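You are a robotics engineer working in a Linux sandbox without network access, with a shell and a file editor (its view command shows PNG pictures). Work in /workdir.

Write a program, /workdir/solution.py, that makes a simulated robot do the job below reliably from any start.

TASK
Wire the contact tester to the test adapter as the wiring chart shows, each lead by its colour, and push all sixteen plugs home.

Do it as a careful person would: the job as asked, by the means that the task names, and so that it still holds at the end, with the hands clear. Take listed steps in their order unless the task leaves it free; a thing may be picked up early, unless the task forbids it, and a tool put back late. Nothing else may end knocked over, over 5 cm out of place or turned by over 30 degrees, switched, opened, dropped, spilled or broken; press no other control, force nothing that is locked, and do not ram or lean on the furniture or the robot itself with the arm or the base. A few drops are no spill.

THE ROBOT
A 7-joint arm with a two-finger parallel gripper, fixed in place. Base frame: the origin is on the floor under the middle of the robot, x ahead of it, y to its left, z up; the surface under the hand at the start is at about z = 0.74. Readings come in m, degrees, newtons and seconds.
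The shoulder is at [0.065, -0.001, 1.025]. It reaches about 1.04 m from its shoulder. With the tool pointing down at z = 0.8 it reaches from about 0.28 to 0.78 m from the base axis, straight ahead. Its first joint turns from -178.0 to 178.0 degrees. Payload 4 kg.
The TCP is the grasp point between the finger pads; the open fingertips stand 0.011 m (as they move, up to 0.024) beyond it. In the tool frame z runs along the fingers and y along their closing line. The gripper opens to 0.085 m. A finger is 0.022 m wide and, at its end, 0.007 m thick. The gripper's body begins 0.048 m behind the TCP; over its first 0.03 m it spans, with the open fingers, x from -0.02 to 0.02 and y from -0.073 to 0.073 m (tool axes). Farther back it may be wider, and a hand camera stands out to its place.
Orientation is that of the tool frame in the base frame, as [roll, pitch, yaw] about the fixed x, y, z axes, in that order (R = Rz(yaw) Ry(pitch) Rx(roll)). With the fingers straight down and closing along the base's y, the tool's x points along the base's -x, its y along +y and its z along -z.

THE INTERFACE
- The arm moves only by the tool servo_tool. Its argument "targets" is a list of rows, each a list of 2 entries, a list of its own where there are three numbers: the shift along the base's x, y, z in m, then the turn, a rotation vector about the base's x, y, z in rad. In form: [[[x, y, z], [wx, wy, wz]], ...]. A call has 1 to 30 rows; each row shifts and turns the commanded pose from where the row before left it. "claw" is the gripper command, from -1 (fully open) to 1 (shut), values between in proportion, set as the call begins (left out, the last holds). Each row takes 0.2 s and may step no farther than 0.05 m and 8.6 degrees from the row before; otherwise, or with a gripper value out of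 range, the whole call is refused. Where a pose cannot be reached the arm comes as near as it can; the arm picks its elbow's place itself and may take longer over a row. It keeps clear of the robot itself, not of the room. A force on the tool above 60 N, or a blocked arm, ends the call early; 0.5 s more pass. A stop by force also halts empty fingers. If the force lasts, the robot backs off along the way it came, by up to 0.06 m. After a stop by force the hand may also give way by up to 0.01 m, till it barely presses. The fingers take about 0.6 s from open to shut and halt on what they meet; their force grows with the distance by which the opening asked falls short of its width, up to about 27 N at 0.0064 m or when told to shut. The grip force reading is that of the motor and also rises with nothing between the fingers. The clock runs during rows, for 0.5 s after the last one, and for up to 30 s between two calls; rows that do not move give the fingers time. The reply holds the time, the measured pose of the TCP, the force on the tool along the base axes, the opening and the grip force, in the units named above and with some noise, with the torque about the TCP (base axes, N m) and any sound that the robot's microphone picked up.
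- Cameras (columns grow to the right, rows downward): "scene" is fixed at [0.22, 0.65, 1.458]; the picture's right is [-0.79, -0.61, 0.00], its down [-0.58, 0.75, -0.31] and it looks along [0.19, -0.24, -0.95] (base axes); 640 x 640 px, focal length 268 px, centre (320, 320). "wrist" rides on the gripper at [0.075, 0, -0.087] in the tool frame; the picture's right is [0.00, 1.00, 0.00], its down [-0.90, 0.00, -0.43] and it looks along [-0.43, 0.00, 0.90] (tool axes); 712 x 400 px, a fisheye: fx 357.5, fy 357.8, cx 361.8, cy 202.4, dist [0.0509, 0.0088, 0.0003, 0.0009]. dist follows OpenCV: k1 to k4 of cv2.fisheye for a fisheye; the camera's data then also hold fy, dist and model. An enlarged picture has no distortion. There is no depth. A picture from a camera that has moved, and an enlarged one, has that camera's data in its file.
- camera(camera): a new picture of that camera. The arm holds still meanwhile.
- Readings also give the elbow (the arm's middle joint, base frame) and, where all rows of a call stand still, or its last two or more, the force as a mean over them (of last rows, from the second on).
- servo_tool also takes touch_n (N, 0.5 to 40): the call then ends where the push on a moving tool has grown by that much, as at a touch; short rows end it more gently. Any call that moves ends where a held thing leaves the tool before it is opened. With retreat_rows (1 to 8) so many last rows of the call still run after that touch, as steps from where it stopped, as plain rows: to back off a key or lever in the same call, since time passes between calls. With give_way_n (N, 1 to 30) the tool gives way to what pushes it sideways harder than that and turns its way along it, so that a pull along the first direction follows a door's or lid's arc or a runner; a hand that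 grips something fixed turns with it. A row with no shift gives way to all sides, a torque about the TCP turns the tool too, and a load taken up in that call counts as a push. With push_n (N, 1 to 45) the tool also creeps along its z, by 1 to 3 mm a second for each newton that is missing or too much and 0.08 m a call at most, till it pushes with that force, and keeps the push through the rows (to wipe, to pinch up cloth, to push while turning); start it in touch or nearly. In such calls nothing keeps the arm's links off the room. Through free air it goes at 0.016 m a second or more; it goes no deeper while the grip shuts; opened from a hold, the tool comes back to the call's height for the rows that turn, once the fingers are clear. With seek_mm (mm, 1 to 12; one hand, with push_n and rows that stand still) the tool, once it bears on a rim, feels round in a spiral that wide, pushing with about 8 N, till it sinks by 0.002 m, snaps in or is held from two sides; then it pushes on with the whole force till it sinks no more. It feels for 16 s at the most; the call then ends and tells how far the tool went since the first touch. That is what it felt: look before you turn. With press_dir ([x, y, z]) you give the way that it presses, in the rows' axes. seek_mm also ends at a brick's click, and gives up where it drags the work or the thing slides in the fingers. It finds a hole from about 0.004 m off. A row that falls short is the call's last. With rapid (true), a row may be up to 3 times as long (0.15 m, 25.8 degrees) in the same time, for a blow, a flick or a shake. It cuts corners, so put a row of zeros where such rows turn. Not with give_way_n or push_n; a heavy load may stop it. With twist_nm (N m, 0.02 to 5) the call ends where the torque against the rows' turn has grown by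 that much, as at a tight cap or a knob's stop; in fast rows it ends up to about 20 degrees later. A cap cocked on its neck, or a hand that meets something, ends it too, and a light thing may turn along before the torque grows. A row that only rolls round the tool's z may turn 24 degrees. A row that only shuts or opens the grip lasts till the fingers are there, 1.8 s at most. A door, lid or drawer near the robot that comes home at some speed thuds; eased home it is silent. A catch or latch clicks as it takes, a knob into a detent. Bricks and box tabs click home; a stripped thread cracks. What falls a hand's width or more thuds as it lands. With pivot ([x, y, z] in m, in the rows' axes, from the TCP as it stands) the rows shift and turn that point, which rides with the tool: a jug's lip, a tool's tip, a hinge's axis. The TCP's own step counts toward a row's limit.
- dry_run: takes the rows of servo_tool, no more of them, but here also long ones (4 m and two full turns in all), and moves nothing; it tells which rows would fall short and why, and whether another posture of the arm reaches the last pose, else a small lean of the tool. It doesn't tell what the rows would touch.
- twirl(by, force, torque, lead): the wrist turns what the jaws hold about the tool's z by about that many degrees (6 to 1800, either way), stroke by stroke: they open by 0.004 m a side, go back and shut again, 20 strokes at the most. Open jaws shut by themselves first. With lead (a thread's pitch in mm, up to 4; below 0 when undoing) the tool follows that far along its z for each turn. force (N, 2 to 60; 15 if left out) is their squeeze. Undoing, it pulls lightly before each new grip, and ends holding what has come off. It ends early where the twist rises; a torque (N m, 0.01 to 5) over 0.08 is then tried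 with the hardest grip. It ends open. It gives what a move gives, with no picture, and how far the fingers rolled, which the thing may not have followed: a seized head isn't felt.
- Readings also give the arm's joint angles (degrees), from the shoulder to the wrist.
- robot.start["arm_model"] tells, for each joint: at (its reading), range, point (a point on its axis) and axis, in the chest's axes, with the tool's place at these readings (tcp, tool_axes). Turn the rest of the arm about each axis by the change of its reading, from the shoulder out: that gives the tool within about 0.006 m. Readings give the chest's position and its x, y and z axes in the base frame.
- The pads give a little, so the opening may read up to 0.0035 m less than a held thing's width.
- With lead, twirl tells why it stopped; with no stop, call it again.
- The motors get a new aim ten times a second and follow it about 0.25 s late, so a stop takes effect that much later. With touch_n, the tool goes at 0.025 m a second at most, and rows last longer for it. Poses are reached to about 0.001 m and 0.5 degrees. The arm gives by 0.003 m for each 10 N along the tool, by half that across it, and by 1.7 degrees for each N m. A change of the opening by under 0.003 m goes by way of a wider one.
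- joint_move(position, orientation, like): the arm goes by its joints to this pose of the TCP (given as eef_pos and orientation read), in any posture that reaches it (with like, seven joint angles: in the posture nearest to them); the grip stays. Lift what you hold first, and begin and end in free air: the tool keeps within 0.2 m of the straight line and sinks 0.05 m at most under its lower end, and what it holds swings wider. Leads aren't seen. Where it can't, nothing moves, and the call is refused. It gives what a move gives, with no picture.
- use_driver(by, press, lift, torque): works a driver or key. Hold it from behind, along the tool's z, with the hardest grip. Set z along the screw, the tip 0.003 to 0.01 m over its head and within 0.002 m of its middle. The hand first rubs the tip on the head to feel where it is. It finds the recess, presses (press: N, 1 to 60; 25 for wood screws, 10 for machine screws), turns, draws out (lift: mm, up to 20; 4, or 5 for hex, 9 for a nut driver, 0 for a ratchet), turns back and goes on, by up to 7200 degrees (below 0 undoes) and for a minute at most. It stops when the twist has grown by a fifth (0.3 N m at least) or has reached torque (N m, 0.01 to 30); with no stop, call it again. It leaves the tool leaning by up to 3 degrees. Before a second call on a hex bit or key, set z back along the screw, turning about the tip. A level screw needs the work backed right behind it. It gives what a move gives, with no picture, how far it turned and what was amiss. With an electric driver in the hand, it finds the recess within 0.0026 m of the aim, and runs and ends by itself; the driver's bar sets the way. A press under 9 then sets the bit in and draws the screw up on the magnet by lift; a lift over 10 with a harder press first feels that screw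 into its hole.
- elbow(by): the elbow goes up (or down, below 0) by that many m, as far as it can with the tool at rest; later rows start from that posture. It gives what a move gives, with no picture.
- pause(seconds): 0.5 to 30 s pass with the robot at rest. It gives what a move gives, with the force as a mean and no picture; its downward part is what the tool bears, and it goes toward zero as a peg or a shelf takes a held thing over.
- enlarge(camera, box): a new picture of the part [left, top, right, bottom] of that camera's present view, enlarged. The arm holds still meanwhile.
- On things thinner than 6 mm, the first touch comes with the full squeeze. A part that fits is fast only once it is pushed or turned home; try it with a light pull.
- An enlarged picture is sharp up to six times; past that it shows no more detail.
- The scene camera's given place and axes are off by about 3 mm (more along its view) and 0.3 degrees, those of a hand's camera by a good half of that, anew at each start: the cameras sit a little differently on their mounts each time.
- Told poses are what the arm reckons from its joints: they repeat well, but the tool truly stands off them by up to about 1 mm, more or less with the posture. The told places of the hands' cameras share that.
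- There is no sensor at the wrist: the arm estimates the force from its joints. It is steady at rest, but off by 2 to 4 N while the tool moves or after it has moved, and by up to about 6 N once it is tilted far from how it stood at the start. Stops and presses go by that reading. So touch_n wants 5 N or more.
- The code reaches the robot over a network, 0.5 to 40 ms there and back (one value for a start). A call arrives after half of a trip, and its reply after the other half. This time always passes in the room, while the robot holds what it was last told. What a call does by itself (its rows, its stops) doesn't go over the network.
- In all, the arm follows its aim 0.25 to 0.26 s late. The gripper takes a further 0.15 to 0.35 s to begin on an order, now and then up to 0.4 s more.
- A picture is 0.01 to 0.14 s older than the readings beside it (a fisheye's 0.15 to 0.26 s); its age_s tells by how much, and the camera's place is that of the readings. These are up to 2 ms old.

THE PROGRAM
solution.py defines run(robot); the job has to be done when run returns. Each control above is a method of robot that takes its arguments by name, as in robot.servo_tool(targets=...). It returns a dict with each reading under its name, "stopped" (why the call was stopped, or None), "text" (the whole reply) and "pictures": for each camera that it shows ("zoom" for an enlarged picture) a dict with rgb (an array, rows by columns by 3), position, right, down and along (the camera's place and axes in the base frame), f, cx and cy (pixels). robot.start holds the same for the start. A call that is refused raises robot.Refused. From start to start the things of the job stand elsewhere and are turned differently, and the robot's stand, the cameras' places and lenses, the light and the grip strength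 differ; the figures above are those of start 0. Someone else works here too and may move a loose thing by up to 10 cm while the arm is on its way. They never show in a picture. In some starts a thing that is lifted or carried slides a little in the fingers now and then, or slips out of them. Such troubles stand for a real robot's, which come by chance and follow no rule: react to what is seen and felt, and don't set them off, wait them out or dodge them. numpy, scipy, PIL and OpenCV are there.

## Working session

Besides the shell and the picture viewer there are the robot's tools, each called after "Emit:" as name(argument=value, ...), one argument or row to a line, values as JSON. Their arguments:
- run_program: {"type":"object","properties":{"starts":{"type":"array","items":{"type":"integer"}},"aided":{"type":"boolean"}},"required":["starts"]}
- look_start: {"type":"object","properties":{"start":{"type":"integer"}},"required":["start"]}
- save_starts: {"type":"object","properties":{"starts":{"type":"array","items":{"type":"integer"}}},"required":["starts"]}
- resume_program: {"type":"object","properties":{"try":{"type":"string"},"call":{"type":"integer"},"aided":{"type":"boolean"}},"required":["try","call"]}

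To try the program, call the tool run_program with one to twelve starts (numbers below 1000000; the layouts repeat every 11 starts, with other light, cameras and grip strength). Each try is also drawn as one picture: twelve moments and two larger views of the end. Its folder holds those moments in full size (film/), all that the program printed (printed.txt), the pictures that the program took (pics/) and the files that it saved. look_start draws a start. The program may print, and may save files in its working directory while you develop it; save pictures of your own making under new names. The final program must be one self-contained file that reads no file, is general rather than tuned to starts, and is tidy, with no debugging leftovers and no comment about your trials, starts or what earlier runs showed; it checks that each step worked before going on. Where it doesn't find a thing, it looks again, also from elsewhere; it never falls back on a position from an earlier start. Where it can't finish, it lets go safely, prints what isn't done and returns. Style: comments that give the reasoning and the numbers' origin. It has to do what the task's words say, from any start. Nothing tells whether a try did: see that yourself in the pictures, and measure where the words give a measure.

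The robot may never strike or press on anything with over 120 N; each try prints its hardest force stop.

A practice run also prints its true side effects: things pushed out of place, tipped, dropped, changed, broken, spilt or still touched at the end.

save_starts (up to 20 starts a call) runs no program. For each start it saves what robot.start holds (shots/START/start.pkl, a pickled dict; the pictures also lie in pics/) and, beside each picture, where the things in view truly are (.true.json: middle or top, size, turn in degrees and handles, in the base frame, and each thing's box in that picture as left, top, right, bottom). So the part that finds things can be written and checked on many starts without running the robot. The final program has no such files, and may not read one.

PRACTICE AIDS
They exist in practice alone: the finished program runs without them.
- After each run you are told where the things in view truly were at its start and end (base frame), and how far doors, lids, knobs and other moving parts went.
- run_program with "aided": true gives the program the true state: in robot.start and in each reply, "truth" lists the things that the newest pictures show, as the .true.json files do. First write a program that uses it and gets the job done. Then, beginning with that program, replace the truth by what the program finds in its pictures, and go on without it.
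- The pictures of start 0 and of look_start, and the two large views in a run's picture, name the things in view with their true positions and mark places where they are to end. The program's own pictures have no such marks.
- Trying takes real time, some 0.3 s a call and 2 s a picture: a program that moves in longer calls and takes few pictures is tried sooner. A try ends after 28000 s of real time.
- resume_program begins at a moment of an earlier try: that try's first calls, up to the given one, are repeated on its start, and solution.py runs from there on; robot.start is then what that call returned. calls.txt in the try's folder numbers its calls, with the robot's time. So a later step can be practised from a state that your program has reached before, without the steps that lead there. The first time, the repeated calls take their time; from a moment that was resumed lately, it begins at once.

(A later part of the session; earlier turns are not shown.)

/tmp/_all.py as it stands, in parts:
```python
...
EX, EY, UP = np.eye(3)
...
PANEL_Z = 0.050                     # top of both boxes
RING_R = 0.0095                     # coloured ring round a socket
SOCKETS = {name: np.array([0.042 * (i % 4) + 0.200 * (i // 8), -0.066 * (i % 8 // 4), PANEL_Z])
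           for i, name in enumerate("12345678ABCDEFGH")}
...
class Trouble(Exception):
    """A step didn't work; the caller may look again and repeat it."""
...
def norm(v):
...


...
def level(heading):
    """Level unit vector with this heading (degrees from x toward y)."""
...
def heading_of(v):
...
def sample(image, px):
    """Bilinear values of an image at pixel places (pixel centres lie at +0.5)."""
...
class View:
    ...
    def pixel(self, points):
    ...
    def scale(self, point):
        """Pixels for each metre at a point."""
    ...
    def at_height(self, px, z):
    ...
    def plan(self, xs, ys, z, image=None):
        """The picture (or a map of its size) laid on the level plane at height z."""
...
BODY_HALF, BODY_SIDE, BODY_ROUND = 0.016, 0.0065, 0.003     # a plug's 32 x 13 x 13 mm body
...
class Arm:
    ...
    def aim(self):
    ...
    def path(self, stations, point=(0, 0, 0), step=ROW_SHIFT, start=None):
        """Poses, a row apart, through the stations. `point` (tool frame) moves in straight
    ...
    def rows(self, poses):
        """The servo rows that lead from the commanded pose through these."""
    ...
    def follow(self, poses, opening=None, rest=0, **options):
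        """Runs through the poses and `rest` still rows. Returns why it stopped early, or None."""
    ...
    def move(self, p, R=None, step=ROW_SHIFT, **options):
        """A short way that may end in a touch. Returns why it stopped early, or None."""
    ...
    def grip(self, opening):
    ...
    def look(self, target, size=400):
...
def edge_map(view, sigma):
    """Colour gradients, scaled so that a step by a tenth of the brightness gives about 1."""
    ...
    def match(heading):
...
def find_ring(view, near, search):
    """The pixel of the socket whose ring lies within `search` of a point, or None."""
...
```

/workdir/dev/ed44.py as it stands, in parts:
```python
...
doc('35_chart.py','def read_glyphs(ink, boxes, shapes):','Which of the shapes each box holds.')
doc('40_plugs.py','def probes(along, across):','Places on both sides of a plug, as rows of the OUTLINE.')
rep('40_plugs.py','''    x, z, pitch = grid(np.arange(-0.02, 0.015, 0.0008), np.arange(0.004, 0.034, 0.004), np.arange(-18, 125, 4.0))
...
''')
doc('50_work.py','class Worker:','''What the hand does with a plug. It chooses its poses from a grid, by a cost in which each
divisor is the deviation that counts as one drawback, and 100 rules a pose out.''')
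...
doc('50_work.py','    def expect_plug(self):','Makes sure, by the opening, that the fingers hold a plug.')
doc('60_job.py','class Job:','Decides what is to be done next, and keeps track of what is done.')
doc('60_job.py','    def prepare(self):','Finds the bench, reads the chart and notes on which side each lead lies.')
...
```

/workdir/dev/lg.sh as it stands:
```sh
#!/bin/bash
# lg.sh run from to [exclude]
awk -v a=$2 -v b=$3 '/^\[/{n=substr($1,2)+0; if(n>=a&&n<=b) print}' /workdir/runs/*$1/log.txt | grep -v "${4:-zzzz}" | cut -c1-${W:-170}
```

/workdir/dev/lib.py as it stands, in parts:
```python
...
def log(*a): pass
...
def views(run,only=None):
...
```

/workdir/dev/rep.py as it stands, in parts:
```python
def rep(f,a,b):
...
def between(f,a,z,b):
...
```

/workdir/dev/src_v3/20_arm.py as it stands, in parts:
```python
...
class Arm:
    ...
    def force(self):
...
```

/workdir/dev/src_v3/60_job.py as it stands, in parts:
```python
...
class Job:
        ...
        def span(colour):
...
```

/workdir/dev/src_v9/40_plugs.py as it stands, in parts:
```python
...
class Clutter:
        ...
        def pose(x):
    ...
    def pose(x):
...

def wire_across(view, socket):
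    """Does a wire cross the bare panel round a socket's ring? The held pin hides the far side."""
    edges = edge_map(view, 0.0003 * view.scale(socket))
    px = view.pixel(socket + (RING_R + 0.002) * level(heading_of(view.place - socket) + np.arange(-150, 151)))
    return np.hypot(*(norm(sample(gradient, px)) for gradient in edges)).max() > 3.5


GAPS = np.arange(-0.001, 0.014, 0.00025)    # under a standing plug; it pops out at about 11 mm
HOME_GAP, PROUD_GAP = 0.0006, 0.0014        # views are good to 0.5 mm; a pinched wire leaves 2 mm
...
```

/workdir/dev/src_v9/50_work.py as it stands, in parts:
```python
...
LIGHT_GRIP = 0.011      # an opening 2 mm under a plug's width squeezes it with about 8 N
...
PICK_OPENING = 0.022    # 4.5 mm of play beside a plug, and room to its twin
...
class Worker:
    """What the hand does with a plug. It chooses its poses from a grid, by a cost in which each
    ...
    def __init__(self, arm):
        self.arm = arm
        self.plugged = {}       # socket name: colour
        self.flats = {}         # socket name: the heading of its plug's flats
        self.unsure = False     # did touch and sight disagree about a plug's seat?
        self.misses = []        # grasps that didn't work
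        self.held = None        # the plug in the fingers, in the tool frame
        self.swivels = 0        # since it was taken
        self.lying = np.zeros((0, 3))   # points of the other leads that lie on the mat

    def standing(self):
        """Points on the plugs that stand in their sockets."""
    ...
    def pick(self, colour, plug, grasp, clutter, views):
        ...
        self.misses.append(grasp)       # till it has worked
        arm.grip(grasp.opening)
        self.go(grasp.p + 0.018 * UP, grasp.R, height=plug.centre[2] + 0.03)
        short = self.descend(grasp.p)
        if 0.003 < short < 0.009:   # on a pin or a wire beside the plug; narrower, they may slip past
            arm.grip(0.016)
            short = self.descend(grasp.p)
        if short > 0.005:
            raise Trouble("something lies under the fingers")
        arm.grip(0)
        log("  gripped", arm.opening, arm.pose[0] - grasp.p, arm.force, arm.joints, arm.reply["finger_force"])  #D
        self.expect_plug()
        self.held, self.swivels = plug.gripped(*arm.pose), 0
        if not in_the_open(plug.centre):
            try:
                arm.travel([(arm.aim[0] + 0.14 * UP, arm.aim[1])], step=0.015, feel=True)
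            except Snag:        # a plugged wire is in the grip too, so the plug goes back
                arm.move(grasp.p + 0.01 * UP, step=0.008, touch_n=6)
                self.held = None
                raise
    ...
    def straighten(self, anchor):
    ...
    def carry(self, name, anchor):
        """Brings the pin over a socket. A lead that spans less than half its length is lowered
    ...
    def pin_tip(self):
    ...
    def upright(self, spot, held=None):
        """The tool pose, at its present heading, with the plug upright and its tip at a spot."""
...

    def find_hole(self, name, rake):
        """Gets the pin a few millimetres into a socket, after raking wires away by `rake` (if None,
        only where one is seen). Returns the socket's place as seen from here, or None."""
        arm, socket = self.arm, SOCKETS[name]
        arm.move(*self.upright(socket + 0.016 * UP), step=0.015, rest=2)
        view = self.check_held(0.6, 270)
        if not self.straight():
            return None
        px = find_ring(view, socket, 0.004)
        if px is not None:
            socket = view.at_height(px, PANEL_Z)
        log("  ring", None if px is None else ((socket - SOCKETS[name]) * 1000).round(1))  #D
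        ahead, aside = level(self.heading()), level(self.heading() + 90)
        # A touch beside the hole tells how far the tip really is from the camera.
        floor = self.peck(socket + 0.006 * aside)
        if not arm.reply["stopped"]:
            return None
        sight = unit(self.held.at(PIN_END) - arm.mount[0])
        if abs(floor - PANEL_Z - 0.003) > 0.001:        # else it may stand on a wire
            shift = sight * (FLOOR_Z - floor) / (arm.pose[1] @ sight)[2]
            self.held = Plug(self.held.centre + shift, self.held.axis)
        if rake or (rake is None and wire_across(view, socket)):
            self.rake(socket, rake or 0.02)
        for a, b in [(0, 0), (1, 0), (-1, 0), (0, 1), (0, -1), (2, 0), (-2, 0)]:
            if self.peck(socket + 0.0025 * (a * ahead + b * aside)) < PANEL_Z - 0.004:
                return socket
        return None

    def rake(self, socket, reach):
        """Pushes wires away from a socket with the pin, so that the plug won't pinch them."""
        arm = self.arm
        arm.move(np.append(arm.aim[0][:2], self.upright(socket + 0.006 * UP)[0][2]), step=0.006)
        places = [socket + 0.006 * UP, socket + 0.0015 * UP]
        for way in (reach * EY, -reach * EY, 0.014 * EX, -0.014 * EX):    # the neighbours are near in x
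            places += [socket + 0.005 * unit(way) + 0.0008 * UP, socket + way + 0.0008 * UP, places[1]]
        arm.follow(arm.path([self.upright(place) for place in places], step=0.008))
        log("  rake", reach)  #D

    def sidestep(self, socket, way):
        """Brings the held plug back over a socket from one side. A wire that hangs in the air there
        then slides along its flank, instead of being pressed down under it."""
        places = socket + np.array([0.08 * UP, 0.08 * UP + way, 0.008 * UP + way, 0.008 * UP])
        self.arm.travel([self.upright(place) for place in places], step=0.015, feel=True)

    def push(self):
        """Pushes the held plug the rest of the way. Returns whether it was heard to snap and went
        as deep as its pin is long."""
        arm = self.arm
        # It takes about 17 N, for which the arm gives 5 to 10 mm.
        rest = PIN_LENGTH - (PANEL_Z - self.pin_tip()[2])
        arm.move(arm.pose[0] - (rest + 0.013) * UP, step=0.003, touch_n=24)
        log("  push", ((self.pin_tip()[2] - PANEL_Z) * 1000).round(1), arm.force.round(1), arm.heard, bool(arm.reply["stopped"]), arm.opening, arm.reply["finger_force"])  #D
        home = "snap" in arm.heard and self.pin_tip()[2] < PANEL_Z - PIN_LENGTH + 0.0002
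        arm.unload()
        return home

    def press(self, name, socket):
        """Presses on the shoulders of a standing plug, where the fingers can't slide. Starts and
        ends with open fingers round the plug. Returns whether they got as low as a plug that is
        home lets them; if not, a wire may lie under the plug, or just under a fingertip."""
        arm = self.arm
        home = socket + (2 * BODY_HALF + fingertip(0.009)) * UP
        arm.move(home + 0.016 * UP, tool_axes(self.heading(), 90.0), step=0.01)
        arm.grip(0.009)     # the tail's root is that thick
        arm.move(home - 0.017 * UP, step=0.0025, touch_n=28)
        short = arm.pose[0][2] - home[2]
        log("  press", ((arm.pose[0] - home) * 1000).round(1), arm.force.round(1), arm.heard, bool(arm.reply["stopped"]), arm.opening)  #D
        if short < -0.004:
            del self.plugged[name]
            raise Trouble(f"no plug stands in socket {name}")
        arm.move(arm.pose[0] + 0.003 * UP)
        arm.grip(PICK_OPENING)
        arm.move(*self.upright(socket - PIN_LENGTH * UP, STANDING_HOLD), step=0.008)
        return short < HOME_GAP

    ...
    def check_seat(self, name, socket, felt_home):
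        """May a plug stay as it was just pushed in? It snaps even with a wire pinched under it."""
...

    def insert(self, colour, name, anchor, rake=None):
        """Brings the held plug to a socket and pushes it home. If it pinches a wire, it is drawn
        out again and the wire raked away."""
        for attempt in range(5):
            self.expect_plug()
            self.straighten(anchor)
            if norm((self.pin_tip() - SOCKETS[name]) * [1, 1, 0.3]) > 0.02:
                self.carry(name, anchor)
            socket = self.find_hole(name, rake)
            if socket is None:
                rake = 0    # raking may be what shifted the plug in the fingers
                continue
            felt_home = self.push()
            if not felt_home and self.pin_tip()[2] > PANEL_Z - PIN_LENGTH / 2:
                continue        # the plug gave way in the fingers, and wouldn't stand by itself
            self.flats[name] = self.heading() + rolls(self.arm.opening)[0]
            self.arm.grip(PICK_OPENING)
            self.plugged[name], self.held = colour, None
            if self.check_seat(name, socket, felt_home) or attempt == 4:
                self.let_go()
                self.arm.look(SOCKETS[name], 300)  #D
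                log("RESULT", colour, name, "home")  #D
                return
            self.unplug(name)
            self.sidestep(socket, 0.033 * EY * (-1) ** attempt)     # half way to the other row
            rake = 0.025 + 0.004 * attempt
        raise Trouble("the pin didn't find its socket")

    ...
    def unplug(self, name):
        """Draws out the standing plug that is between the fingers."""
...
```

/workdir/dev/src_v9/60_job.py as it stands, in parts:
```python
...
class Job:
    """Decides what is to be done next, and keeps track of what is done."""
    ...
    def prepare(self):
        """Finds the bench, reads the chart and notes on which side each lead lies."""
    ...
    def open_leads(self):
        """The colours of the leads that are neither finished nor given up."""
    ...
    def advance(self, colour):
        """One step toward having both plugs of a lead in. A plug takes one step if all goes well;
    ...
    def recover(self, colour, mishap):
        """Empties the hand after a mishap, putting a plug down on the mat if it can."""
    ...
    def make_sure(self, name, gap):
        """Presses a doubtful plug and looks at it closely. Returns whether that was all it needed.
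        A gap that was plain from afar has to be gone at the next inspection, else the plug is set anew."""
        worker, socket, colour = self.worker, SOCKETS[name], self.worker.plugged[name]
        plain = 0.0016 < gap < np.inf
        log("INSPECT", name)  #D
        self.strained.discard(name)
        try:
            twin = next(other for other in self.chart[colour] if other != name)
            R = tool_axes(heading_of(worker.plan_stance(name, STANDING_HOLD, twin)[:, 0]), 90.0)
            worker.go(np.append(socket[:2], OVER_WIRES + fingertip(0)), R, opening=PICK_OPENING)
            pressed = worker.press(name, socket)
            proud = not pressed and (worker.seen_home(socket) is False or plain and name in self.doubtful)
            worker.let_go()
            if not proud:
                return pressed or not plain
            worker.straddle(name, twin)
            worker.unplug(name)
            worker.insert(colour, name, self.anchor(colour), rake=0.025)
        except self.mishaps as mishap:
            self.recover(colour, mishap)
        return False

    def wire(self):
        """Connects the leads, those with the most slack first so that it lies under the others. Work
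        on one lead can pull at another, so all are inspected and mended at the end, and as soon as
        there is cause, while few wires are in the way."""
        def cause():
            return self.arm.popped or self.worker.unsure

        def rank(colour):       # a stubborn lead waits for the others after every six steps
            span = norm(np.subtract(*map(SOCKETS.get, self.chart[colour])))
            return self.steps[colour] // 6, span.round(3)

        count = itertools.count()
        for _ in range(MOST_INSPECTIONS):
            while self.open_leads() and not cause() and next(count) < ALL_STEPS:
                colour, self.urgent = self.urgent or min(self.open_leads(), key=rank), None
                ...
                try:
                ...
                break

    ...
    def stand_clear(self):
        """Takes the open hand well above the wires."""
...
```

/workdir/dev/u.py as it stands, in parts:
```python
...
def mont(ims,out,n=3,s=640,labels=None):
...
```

```bash
cd /workdir/dev; grep -B3 -A3 "passed its limit" ../runs/039_start9105/log.txt | cut -c1-200; grep DRAPE ../runs/039*/log.txt | cut -c1-80; cat > q.py <<'E'
from lib import *
import re
ims=[];L=[]
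for s in sys.argv[1:]:
    run='039_start'+s; rows=[]
    for l in open('/workdir/runs/'+run+'/log.txt'):
        m=re.match(r'\[(\d+) (\d+)[^\]]*\] CREEP (.*)',l)
        if m: rows.append((int(m[1]),m[2]+' '+m[3][:8]))
    V=views(run,{n for n,_ in rows})
    for n,t in rows:
        v=V[n]; c=SOCKETS['B']; o=np.arange(-.03,.03,.0003)
        ims.append(v.plan(c[0]+o-.005,c[1]-o,PANEL_Z+.0015)); L.append('%s'%(t))
mont(ims,'../pics/a.png',14,140,L)
E
python3 q.py 12151 9105; cp ../pics/a.png ../pics/b.png; for r in 11131 6066 2014 5053 1001 142; do echo -n "039:$r:$(grep 'panel' ../runs/039_start$r/log.txt | tail -1| sed 's/\[\([0-9]*\).*/\1/'):183,-30,70,160 "; done > /tmp/args; python3 m.py 3 450 $(cat /tmp/args)
```

```text
[96 215/270]   sharp Plug([497.  -58.7   6.5] h3 up0 s0.91) Plug([497.  -58.3   7. ] h4 up1 s0.74)
[96 215/270]   close Plug([497.  -58.4   6.5] h4 up0 s0.91) 0.937
[96 215/270]   grasp Plug([497.  -58.4   6.5] h4 up0 s0.91) pitch 75 skew 0 lean 0 lift 0.0 ease 1.0 cost 1.25
[101 220/277] STOP stopped in row 1: the force on the tool passed its limit at 101 N (the readings are from after the stop); the commanded pose is now the measured one
[101 223/277]   gripped 0.0036 [-0.0031 -0.0057 -0.0024] [0.5773 0.7656 5.96  ] [ 16.6  61.3  24.9  63.  -12.9  51.4 -39.4] 0.0
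[101 223/277] TROUBLE the fingers don't hold the plug's body 
[105 233/283] survey [ 0.45 -0.01  0.  ] 10.0 75.0 -0.5716
../runs/039_start1001/log.txt:[278 686/799] DRAPE 1
../runs/039_start11131/log.txt:[295 708/879] DRAPE 1
../runs/039_start142/log.txt:[288 683/770] DRAPE 0
../runs/039_start2014/log.txt:[273 662/788] DRAPE 0
../runs/039_start5053/log.txt:[271 700/863] DRAPE 1
../runs/039_start6066/log.txt:[286 694/853] DRAPE 0
```

View /workdir/pics/b.png

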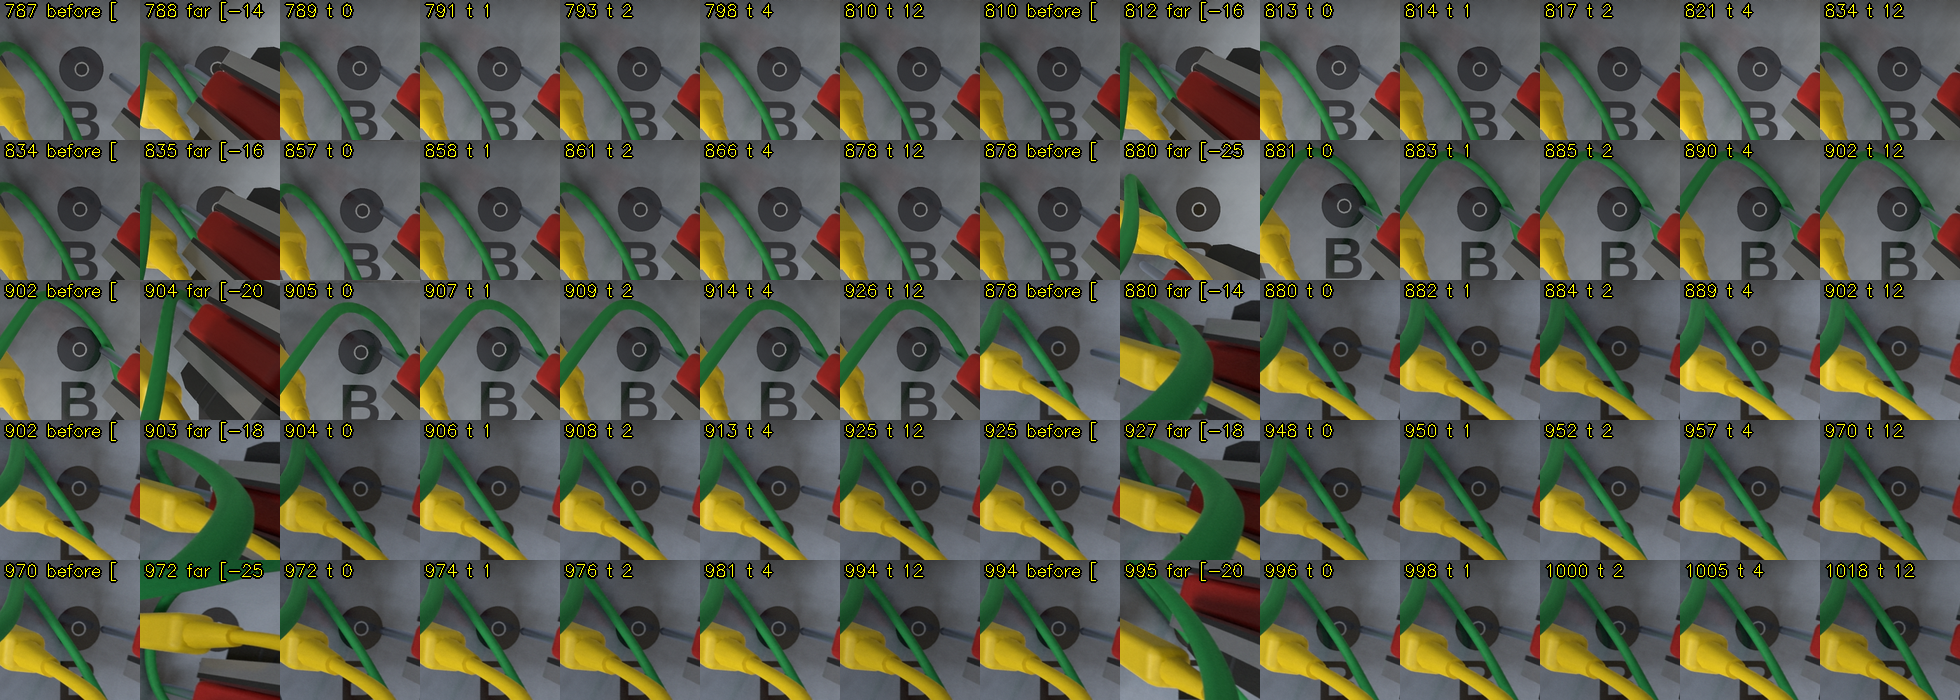

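View /workdir/pics/a.png

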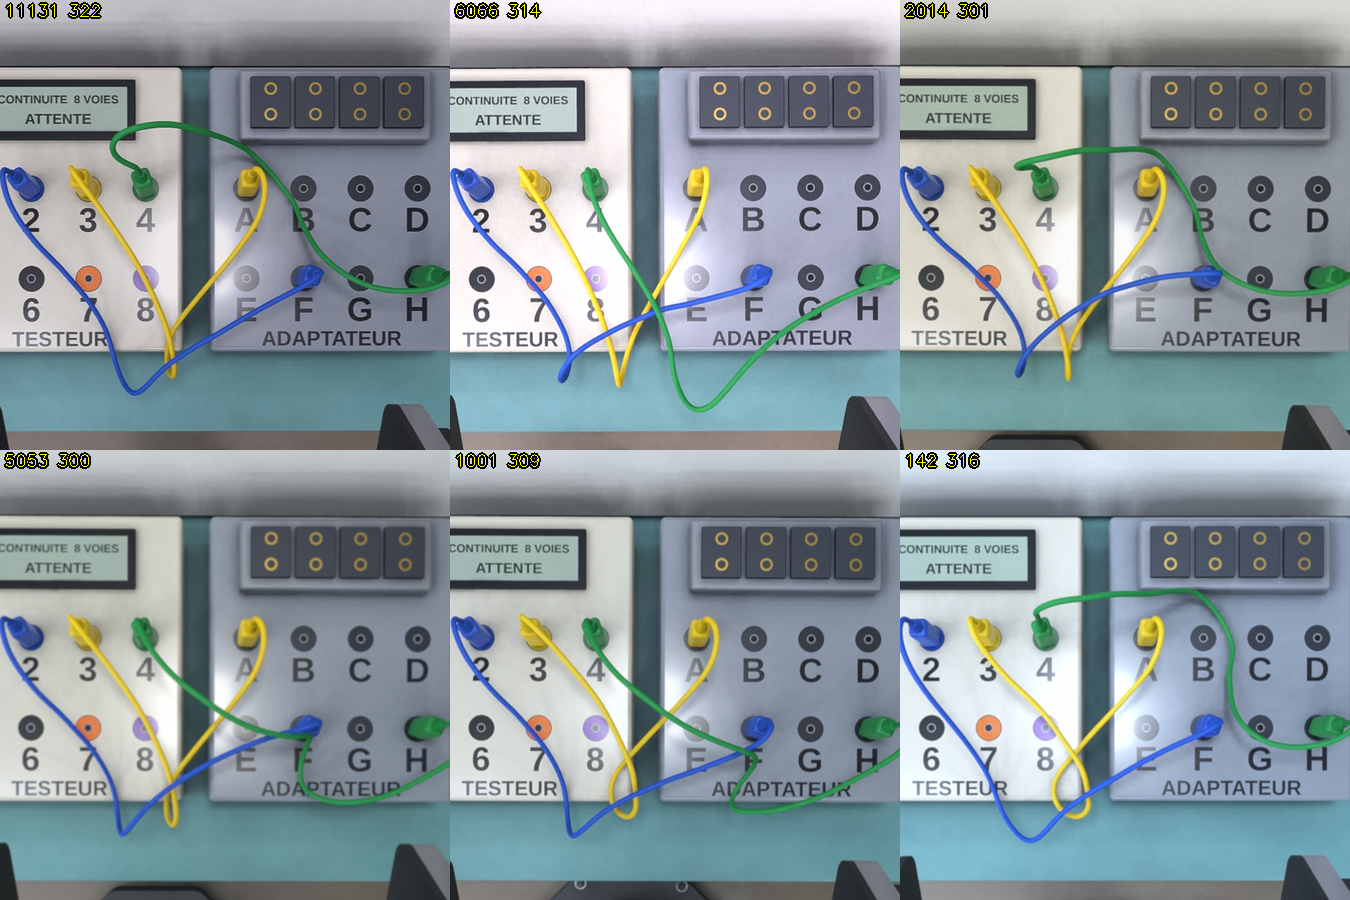

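```bash
cd /workdir/dev; ./lg.sh 039_start9105 88 115; sed -n 96,104p ../runs/039_start9105/calls.txt | cut -c1-400; python3 m.py 4 450 039:9105:93:497,-58,6,60 039:9105:96 039:9105:s103 039:9105:109:497,-58,6,60; grep -l "passed its limit" ../runs/0[23]*/log.txt; grep -h -A1 "passed its limit" ../runs/0[23]*/log.txt | cut -c1-130
```

```text
[88 199/254] RESULT yellow A home
[88 199/254] survey [ 0.45 -0.01  0.  ] 10.0 75.0 1.0543
[94 208/261] yellow x [Plug([497.5 -58.9   6.5] h3 up0 s0.92)]
[94 208/265]   grasp Plug([497.5 -58.9   6.5] h3 up0 s0.92) pitch 75 skew 0 lean 0 lift 0.0 ease 1.0 cost 1.95
[96 215/270]   sharp Plug([497.  -58.7   6.5] h3 up0 s0.91) Plug([497.  -58.3   7. ] h4 up1 s0.74)
[96 215/270]   close Plug([497.  -58.4   6.5] h4 up0 s0.91) 0.937
[96 215/270]   grasp Plug([497.  -58.4   6.5] h4 up0 s0.91) pitch 75 skew 0 lean 0 lift 0.0 ease 1.0 cost 1.25
[101 220/277] STOP stopped in row 1: the force on the tool passed its limit at 101 N (the readings are from after the stop); the commanded pose is now the measured one
[101 223/277]   gripped 0.0036 [-0.0031 -0.0057 -0.0024] [0.5773 0.7656 5.96  ] [ 16.6  61.3  24.9  63.  -12.9  51.4 -39.4] 0.0
[101 223/277] TROUBLE the fingers don't hold the plug's body 
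[105 233/283] survey [ 0.45 -0.01  0.  ] 10.0 75.0 -0.5716
[109 237/287] yellow x [Plug([ 519.2 -155.     6.5] h-35 up0 s0.91)]
[109 237/290]   grasp Plug([ 519.2 -155.     6.5] h-35 up0 s0.91) pitch 75 skew 0 lean 0 lift 0.0 ease 1.0 cost 0.55
[112 246/297]   sharp Plug([ 519.2 -154.7    6.5] h-35 up0 s0.92) Plug([ 519.6 -155.2    6.7] h-34 up-1 s0.70)
[112 246/297]   close Plug([ 519.6 -155.3    6.5] h-34 up0 s0.92) 0.912
[112 246/297]   grasp Plug([ 519.6 -155.3    6.5] h-34 up0 s0.92) pitch 75 skew 0 lean 0 lift 0.0 ease 1.0 cost 0.55
96 215.1 s enlarge
97 217.0 s servo_tool
98 218.3 s servo_tool
99 219.8 s servo_tool
100 220.5 s servo_tool
101 222.7 s servo_tool
102 222.7 s enlarge
103 223.6 s servo_tool
104 228.0 s servo_tool
../runs/024_start40/log.txt
../runs/030_start59/log.txt
../runs/030_start65/log.txt
../runs/038_start2014/log.txt
../runs/039_start9105/log.txt
[768 1737/2812] STOP stopped in row 8: the force on the tool passed its limit at 60 N (the readings are from after the stop); the 
[768 1740/2812]   unplugged  [-1.0642 -1.1989  0.8   ] 0.0128
--
[78 158/323] STOP stopped in row 1: the force on the tool passed its limit at 60 N (the readings are from after the stop); the com
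[78 159/323]   gripped 0.0135 [-0.0004 -0.0015 -0.0007] [-2.7914 -1.7451  0.16  ] [ 28.   57.1  22.8  73.  -19.4  39.8 -13.7] 38.2
--
[779 1886/3703] STOP stopped in row 11: the force on the tool passed its limit at 60 N (the readings are from after the stop); the
[779 1889/3703]   press [-1.5  1.5  2. ] [-0.5 -0.2  3.6]  True 0.0108
--
[338 707/900] STOP stopped in row 13: the force on the tool passed its limit at 60 N (the readings are from after the stop); the c
[338 707/900] HEARD snap
--
[101 220/277] STOP stopped in row 1: the force on the tool passed its limit at 101 N (the readings are from after the stop); the c
[101 223/277]   gripped 0.0036 [-0.0031 -0.0057 -0.0024] [0.5773 0.7656 5.96  ] [ 16.6  61.3  24.9  63.  -12.9  51.4 -39.4] 0.0
```

View /workdir/pics/a.png

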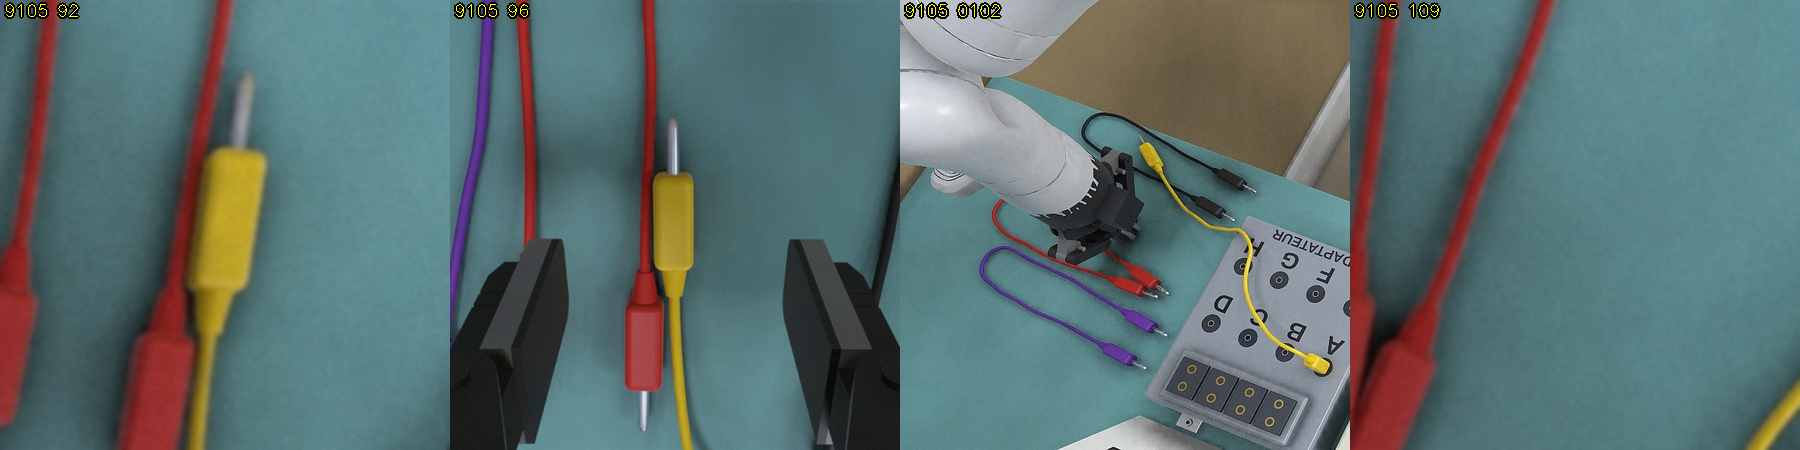

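```bash
cd /workdir/dev; sed -n '/^def edge_map/,/^def /p' ../src/*.py; cat > t37.py <<'E'
from lib import *
import re
from multiprocessing import Pool
def level_on(view, socket, r, z):
    edges = edge_map(view, 0.0003 * view.scale(socket))
    px = view.pixel(socket + z*UP + r * level(heading_of(view.place - socket) + np.arange(-150, 151)))
    return np.hypot(*(norm(sample(gradient, px)) for gradient in edges)).max()
def one(run):
    rows=[];name=None
    for l in open('/workdir/runs/'+run+'/log.txt'):
        m=re.match(r'\[(\d+) [^\]]*\] +(stance|ring) (\S*)',l)
        if m and m[2]=='stance': name=m[3]
        elif m: rows.append((int(m[1]),name))
    V=views(run,{n for n,_ in rows}); out=[]
    for n,name in rows:
        v=V[n]; s=SOCKETS[name]; px=find_ring(v,s,0.004)
        if px is not None: s=v.at_height(px,PANEL_Z)
        o=np.arange(-.016,.016,.00025)
        out.append((level_on(v,s,0.0068,0),name,run,n,px is not None,v.plan(s[0]+o,s[1]-o,PANEL_Z)))
    return out
runs=[os.path.basename(r) for r in glob.glob('/workdir/runs/03[67]_*')]
out=sorted(sum(Pool(8).map(one,runs),[]),key=lambda o:-o[0])
print(len(out),np.array([o[0] for o in out]).round(1)[:100], np.percentile([o[0] for o in out],[10,50]))
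mont([o[5] for o in out[:70]],'../pics/a.png',14,130,['%.1f %s %s'%(o[0],o[1],'' if o[4] else 'N') for o in out[:70]])
E
python3 t37.py
```

```text
def edge_map(view, sigma):
    """Colour gradients, scaled so that a step by a tenth of the brightness gives about 1."""
    gy, gx = np.gradient(blur(np.log(view.rgb + 25.0), sigma), axis=(0, 1))
    gain = np.float32(25 * np.hypot(sigma, 1))
    return gx * gain, gy * gain


def edge_support(view, edges, points, normals):
390 [23.1 19.3 18.9 18.6 18.2 17.5 17.3 16.8 15.8 14.4 14.2 14.  13.8 13.4 12.5 11.9 11.9 11.6 10.8 10.6 10.1 10.   9.9  9.5  9.3  8.9  8.8  8.7  7.2  6.8  6.5  6.1  4.8  3.   2.8
  2.3  2.   2.   1.9  1.9  1.9  1.8  1.8  1.8  1.8  1.8  1.7  1.7  1.7  1.7  1.7  1.6  1.6  1.6  1.6  1.6  1.6  1.6  1.5  1.5  1.5  1.5  1.5  1.5  1.5  1.4  1.4  1.4  1.4  1.4
  1.4  1.4  1.4  1.4  1.3  1.3  1.3  1.3  1.3  1.3  1.3  1.3  1.3  1.3  1.3  1.3  1.3  1.2  1.2  1.2  1.2  1.2  1.2  1.2  1.2  1.2  1.2  1.2  1.2  1.2] [0.4737 0.8454]
```

View /workdir/pics/a.png

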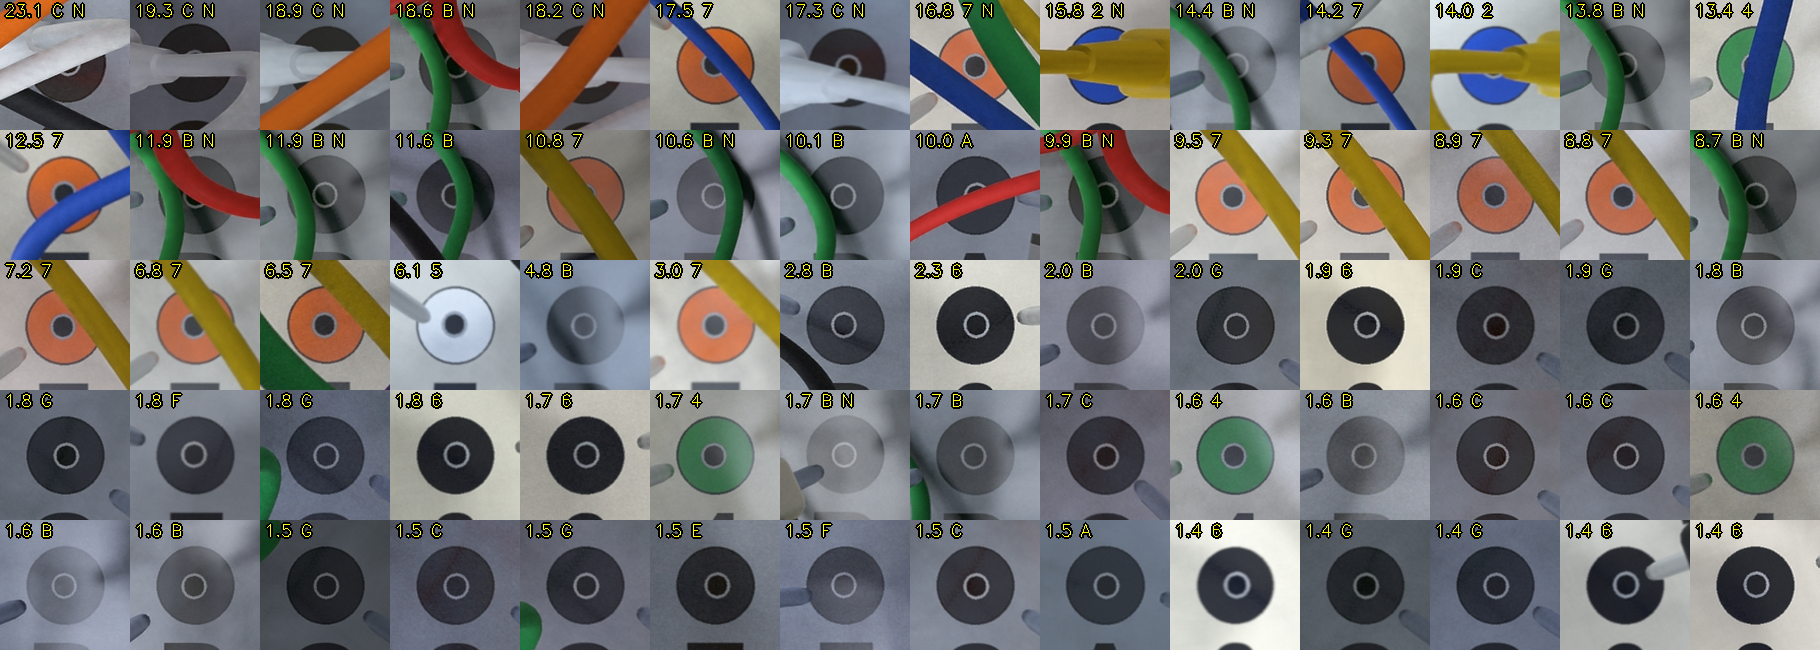

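```bash
cd /workdir/dev; cat > ed45.py <<'E'
from rep import *
between('40_plugs.py','def wire_across','GAPS = np.arange','''def wire_across(view, socket, radius):
    """Does a wire cross a circle round a socket, on its ring or on the bare panel? The held pin
    hides the far side. Shadows and glare there give edges of up to about 3."""
    edges = edge_map(view, 0.0003 * view.scale(socket))
    px = view.pixel(socket + radius * level(heading_of(view.place - socket) + np.arange(-150, 151)))
    return np.hypot(*(norm(sample(gradient, px)) for gradient in edges)).max() > 3.5


''')
W='50_work.py'
rep(W,'''        self.lying = np.zeros((0, 3))   # points of the other leads that lie on the mat
''','''        self.lying = np.zeros((0, 3))   # points of the other leads that lie on the mat
        self.ways = itertools.cycle([EX, -EX, EY, -EY])     # in which to drag a wire off a socket
''')
rep(W,'''            raise Trouble("something lies under the fingers")
        arm.grip(0)
''','''            raise Trouble("something lies under the fingers")
        arm.grip(LIGHT_GRIP)    # the plug, and what lies against it, settle before the full squeeze
        arm.grip(0)
''')
rep(W,'''    def find_hole(self, name, rake):
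        """Gets the pin a few millimetres into a socket, after raking wires away by `rake` (if None,
        only where one is seen). Returns the socket's place as seen from here, or None."""
''','''    def find_hole(self, name, pinched, raking):
        """Gets the pin a few millimetres into a socket. It first removes a wire that was `pinched`
        there or, if `raking`, one that it sees. Returns the socket's place as seen from here, or None."""
''')
rep(W,'''        if rake or (rake is None and wire_across(view, socket)):
            self.rake(socket, rake or 0.02)
''','''        if pinched:
            self.drag_across(socket)
        elif raking and wire_across(view, socket, RING_R + 0.002):
            self.rake(socket)
''')
rep(W,'def rake(self, socket, reach):','def rake(self, socket):')
rep(W,'''for way in (reach * EY, -reach * EY, 0.014 * EX, -0.014 * EX):    # the''','''for way in (0.02 * EY, -0.02 * EY, 0.016 * EX, -0.016 * EX):    # the''')
rep(W,'log("  rake", reach)','log("  rake")')
between(W,'    def sidestep','    def push','''    def drag_across(self, socket):
        """Draws a wire that springs back from raking right across the hole, to the side that it
        tends to. It tries one way after another, till the place for the plug's body is seen clear."""
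        arm = self.arm
        for way in itertools.islice(self.ways, 5):
            places = socket + np.array([(-14, 30), (-14, 0.5), (19, 0.5), (0, 18)]) @ [way, UP] / 1000
            arm.follow(arm.path([self.upright(place) for place in places], step=0.006), rest=1)
            across = wire_across(arm.look(socket, 270), socket, BODY_SIDE + 0.0003)
            log("  DRAG", way, across)  #D
            if not across:
                return

''')
between(W,'        arm.move(home - 0.017 * UP, step=0.0025, touch_n=28)','        if short < -0.004:','''        arm.move(home - 0.014 * UP, step=0.0025, touch_n=28)
        log("  hard", ((arm.pose[0] - home) * 1000).round(1), arm.force.round(1), arm.heard, bool(arm.reply["stopped"]), arm.opening)  #D
        # So hard a press squashes a pinched wire flat, so the height is taken by a light touch.
        arm.move(arm.pose[0] + 0.006 * UP)
        arm.move(home - 0.006 * UP, step=0.001, touch_n=6)
        short = arm.pose[0][2] - home[2]
        log("  press", ((arm.pose[0] - home) * 1000).round(1), arm.force.round(1), arm.heard, bool(arm.reply["stopped"]), arm.opening)  #D
''')
rep(W,'''    def insert(self, colour, name, anchor, rake=None):
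        """Brings the held plug to a socket and pushes it home. If it pinches a wire, it is drawn
        out again and the wire raked away."""''','''    def insert(self, colour, name, anchor, pinched=False):
        """Brings the held plug to a socket and pushes it home. If it has `pinched` a wire, it is
        drawn out again and the wire dragged away."""''')
rep(W,'''            socket = self.find_hole(name, rake)
            if socket is None:
                rake = 0    # raking may be what shifted the plug in the fingers
                continue
''','''            socket = self.find_hole(name, pinched, raking=attempt == 0)
            if socket is None:
                pinched = False     # moving a wire may be what shifted the plug in the fingers
                continue
''')
rep(W,'''            self.sidestep(socket, 0.033 * EY * (-1) ** attempt)     # half way to the other row
            rake = 0.025 + 0.004 * attempt
''','''            pinched = True
''')
J='60_job.py'
rep(J,'rake=0.025)','pinched=True)')
between(J,'        """Connects the leads, those','        def cause','''        """Connects the leads: first those with much slack, so that it lies under the others, and those
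        to the adapter's inner sockets, before other wires sag onto these. Work on one lead can pull
        at another, so all are inspected and mended at the end, and as soon as there is cause, while
        few wires are in the way."""
''')
rep(J,'''            span = norm(np.subtract(*map(SOCKETS.get, self.chart[colour])))
            return self.steps[colour] // 6, span.round(3)
''','''            tester, adapter = (SOCKETS[name] for name in sorted(self.chart[colour]))
            return self.steps[colour] // 6, norm(adapter - tester) + 0.6 * adapter[0]
''')
E
python3 ed45.py; cat > e19.py <<'E'


def tz(arm, socket, colour="red"):
    arm.look(socket + 0.005 * UP, 220)
    b = arm.origin + arm.frame @ socket
    t = [t for t in arm.robot.truth or [] if t["name"] == colour + " test plug" and norm(np.array(t["centre"][:2]) - b[:2]) < 0.01]
    return (round((t[0]["centre"][2] - 0.802) * 1000), t[0]["tilt"]) if t else (9, 0)


def trials(w, colour, name, anchor):
    arm = w.arm
    w.straighten(None); w.carry(name, None)
    let_go = w.let_go
    w.let_go = lambda *a: None
    check = w.check_seat
    def check2(name, socket, felt):
        r = check(name, socket, felt)
        log("  VERDICT", r, tz(arm, socket))
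        return r
    w.check_seat = check2
    try:
        for k in range(5):
            socket = w.find_hole(name, False, False)
            if socket is None: break
            way = (0.024 if k % 2 else -0.024) * EX
            arm.move(arm.aim[0] + 0.025 * UP, step=0.008)
            arm.follow(arm.path([w.upright(socket + 0.02 * UP), w.upright(socket + 0.02 * UP + way), w.upright(socket + 0.001 * UP + way), w.upright(socket + 0.001 * UP)], step=0.006), rest=1)
            for _ in range(2): arm.move(arm.aim[0] - 0.8 * (w.pin_tip() - socket) * [1, 1, 0])
            arm.move(arm.aim[0] - 0.02 * UP, step=0.0025, touch_n=8)
            if w.pin_tip()[2] > PANEL_Z - 0.004:
                log("missed"); continue
            felt = w.push()
            arm.grip(PICK_OPENING)
            w.plugged[name], w.held = colour, None
            log("TRIAL", k)
            if not w.check_seat(name, socket, felt):
                w.unplug(name)
                Worker.insert(w, colour, name, None, True)
            if k < 4: w.unplug(name)
    finally:
        w.plugged[name] = colour
        w.let_go = let_go
        let_go()


def run(robot):
    job = Job(robot)
    job.prepare()
    test = job.arm.origin[1] < 0.41 and job.arm.origin[0] > 0.3
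    if not test:
        for c in ("black", "orange", "red"): job.steps[c] = 99
        job.wire()
        return job.stand_clear()
    job.chart["red"] = ("1", "B")
    for c in ("yellow", "blue", "green", "red"):
        if c == "red": job.worker.insert = lambda *a, **k: trials(job.worker, *a, **k)
        for i in range(4):
            if c not in job.open_leads() or "B" in job.worker.plugged: break
            try: job.advance(c)
            except job.mishaps as m:
                job.recover(c, m)
                if c == "red": return
E
./mk.sh dev/e19.py
```

```text
(no output)
```

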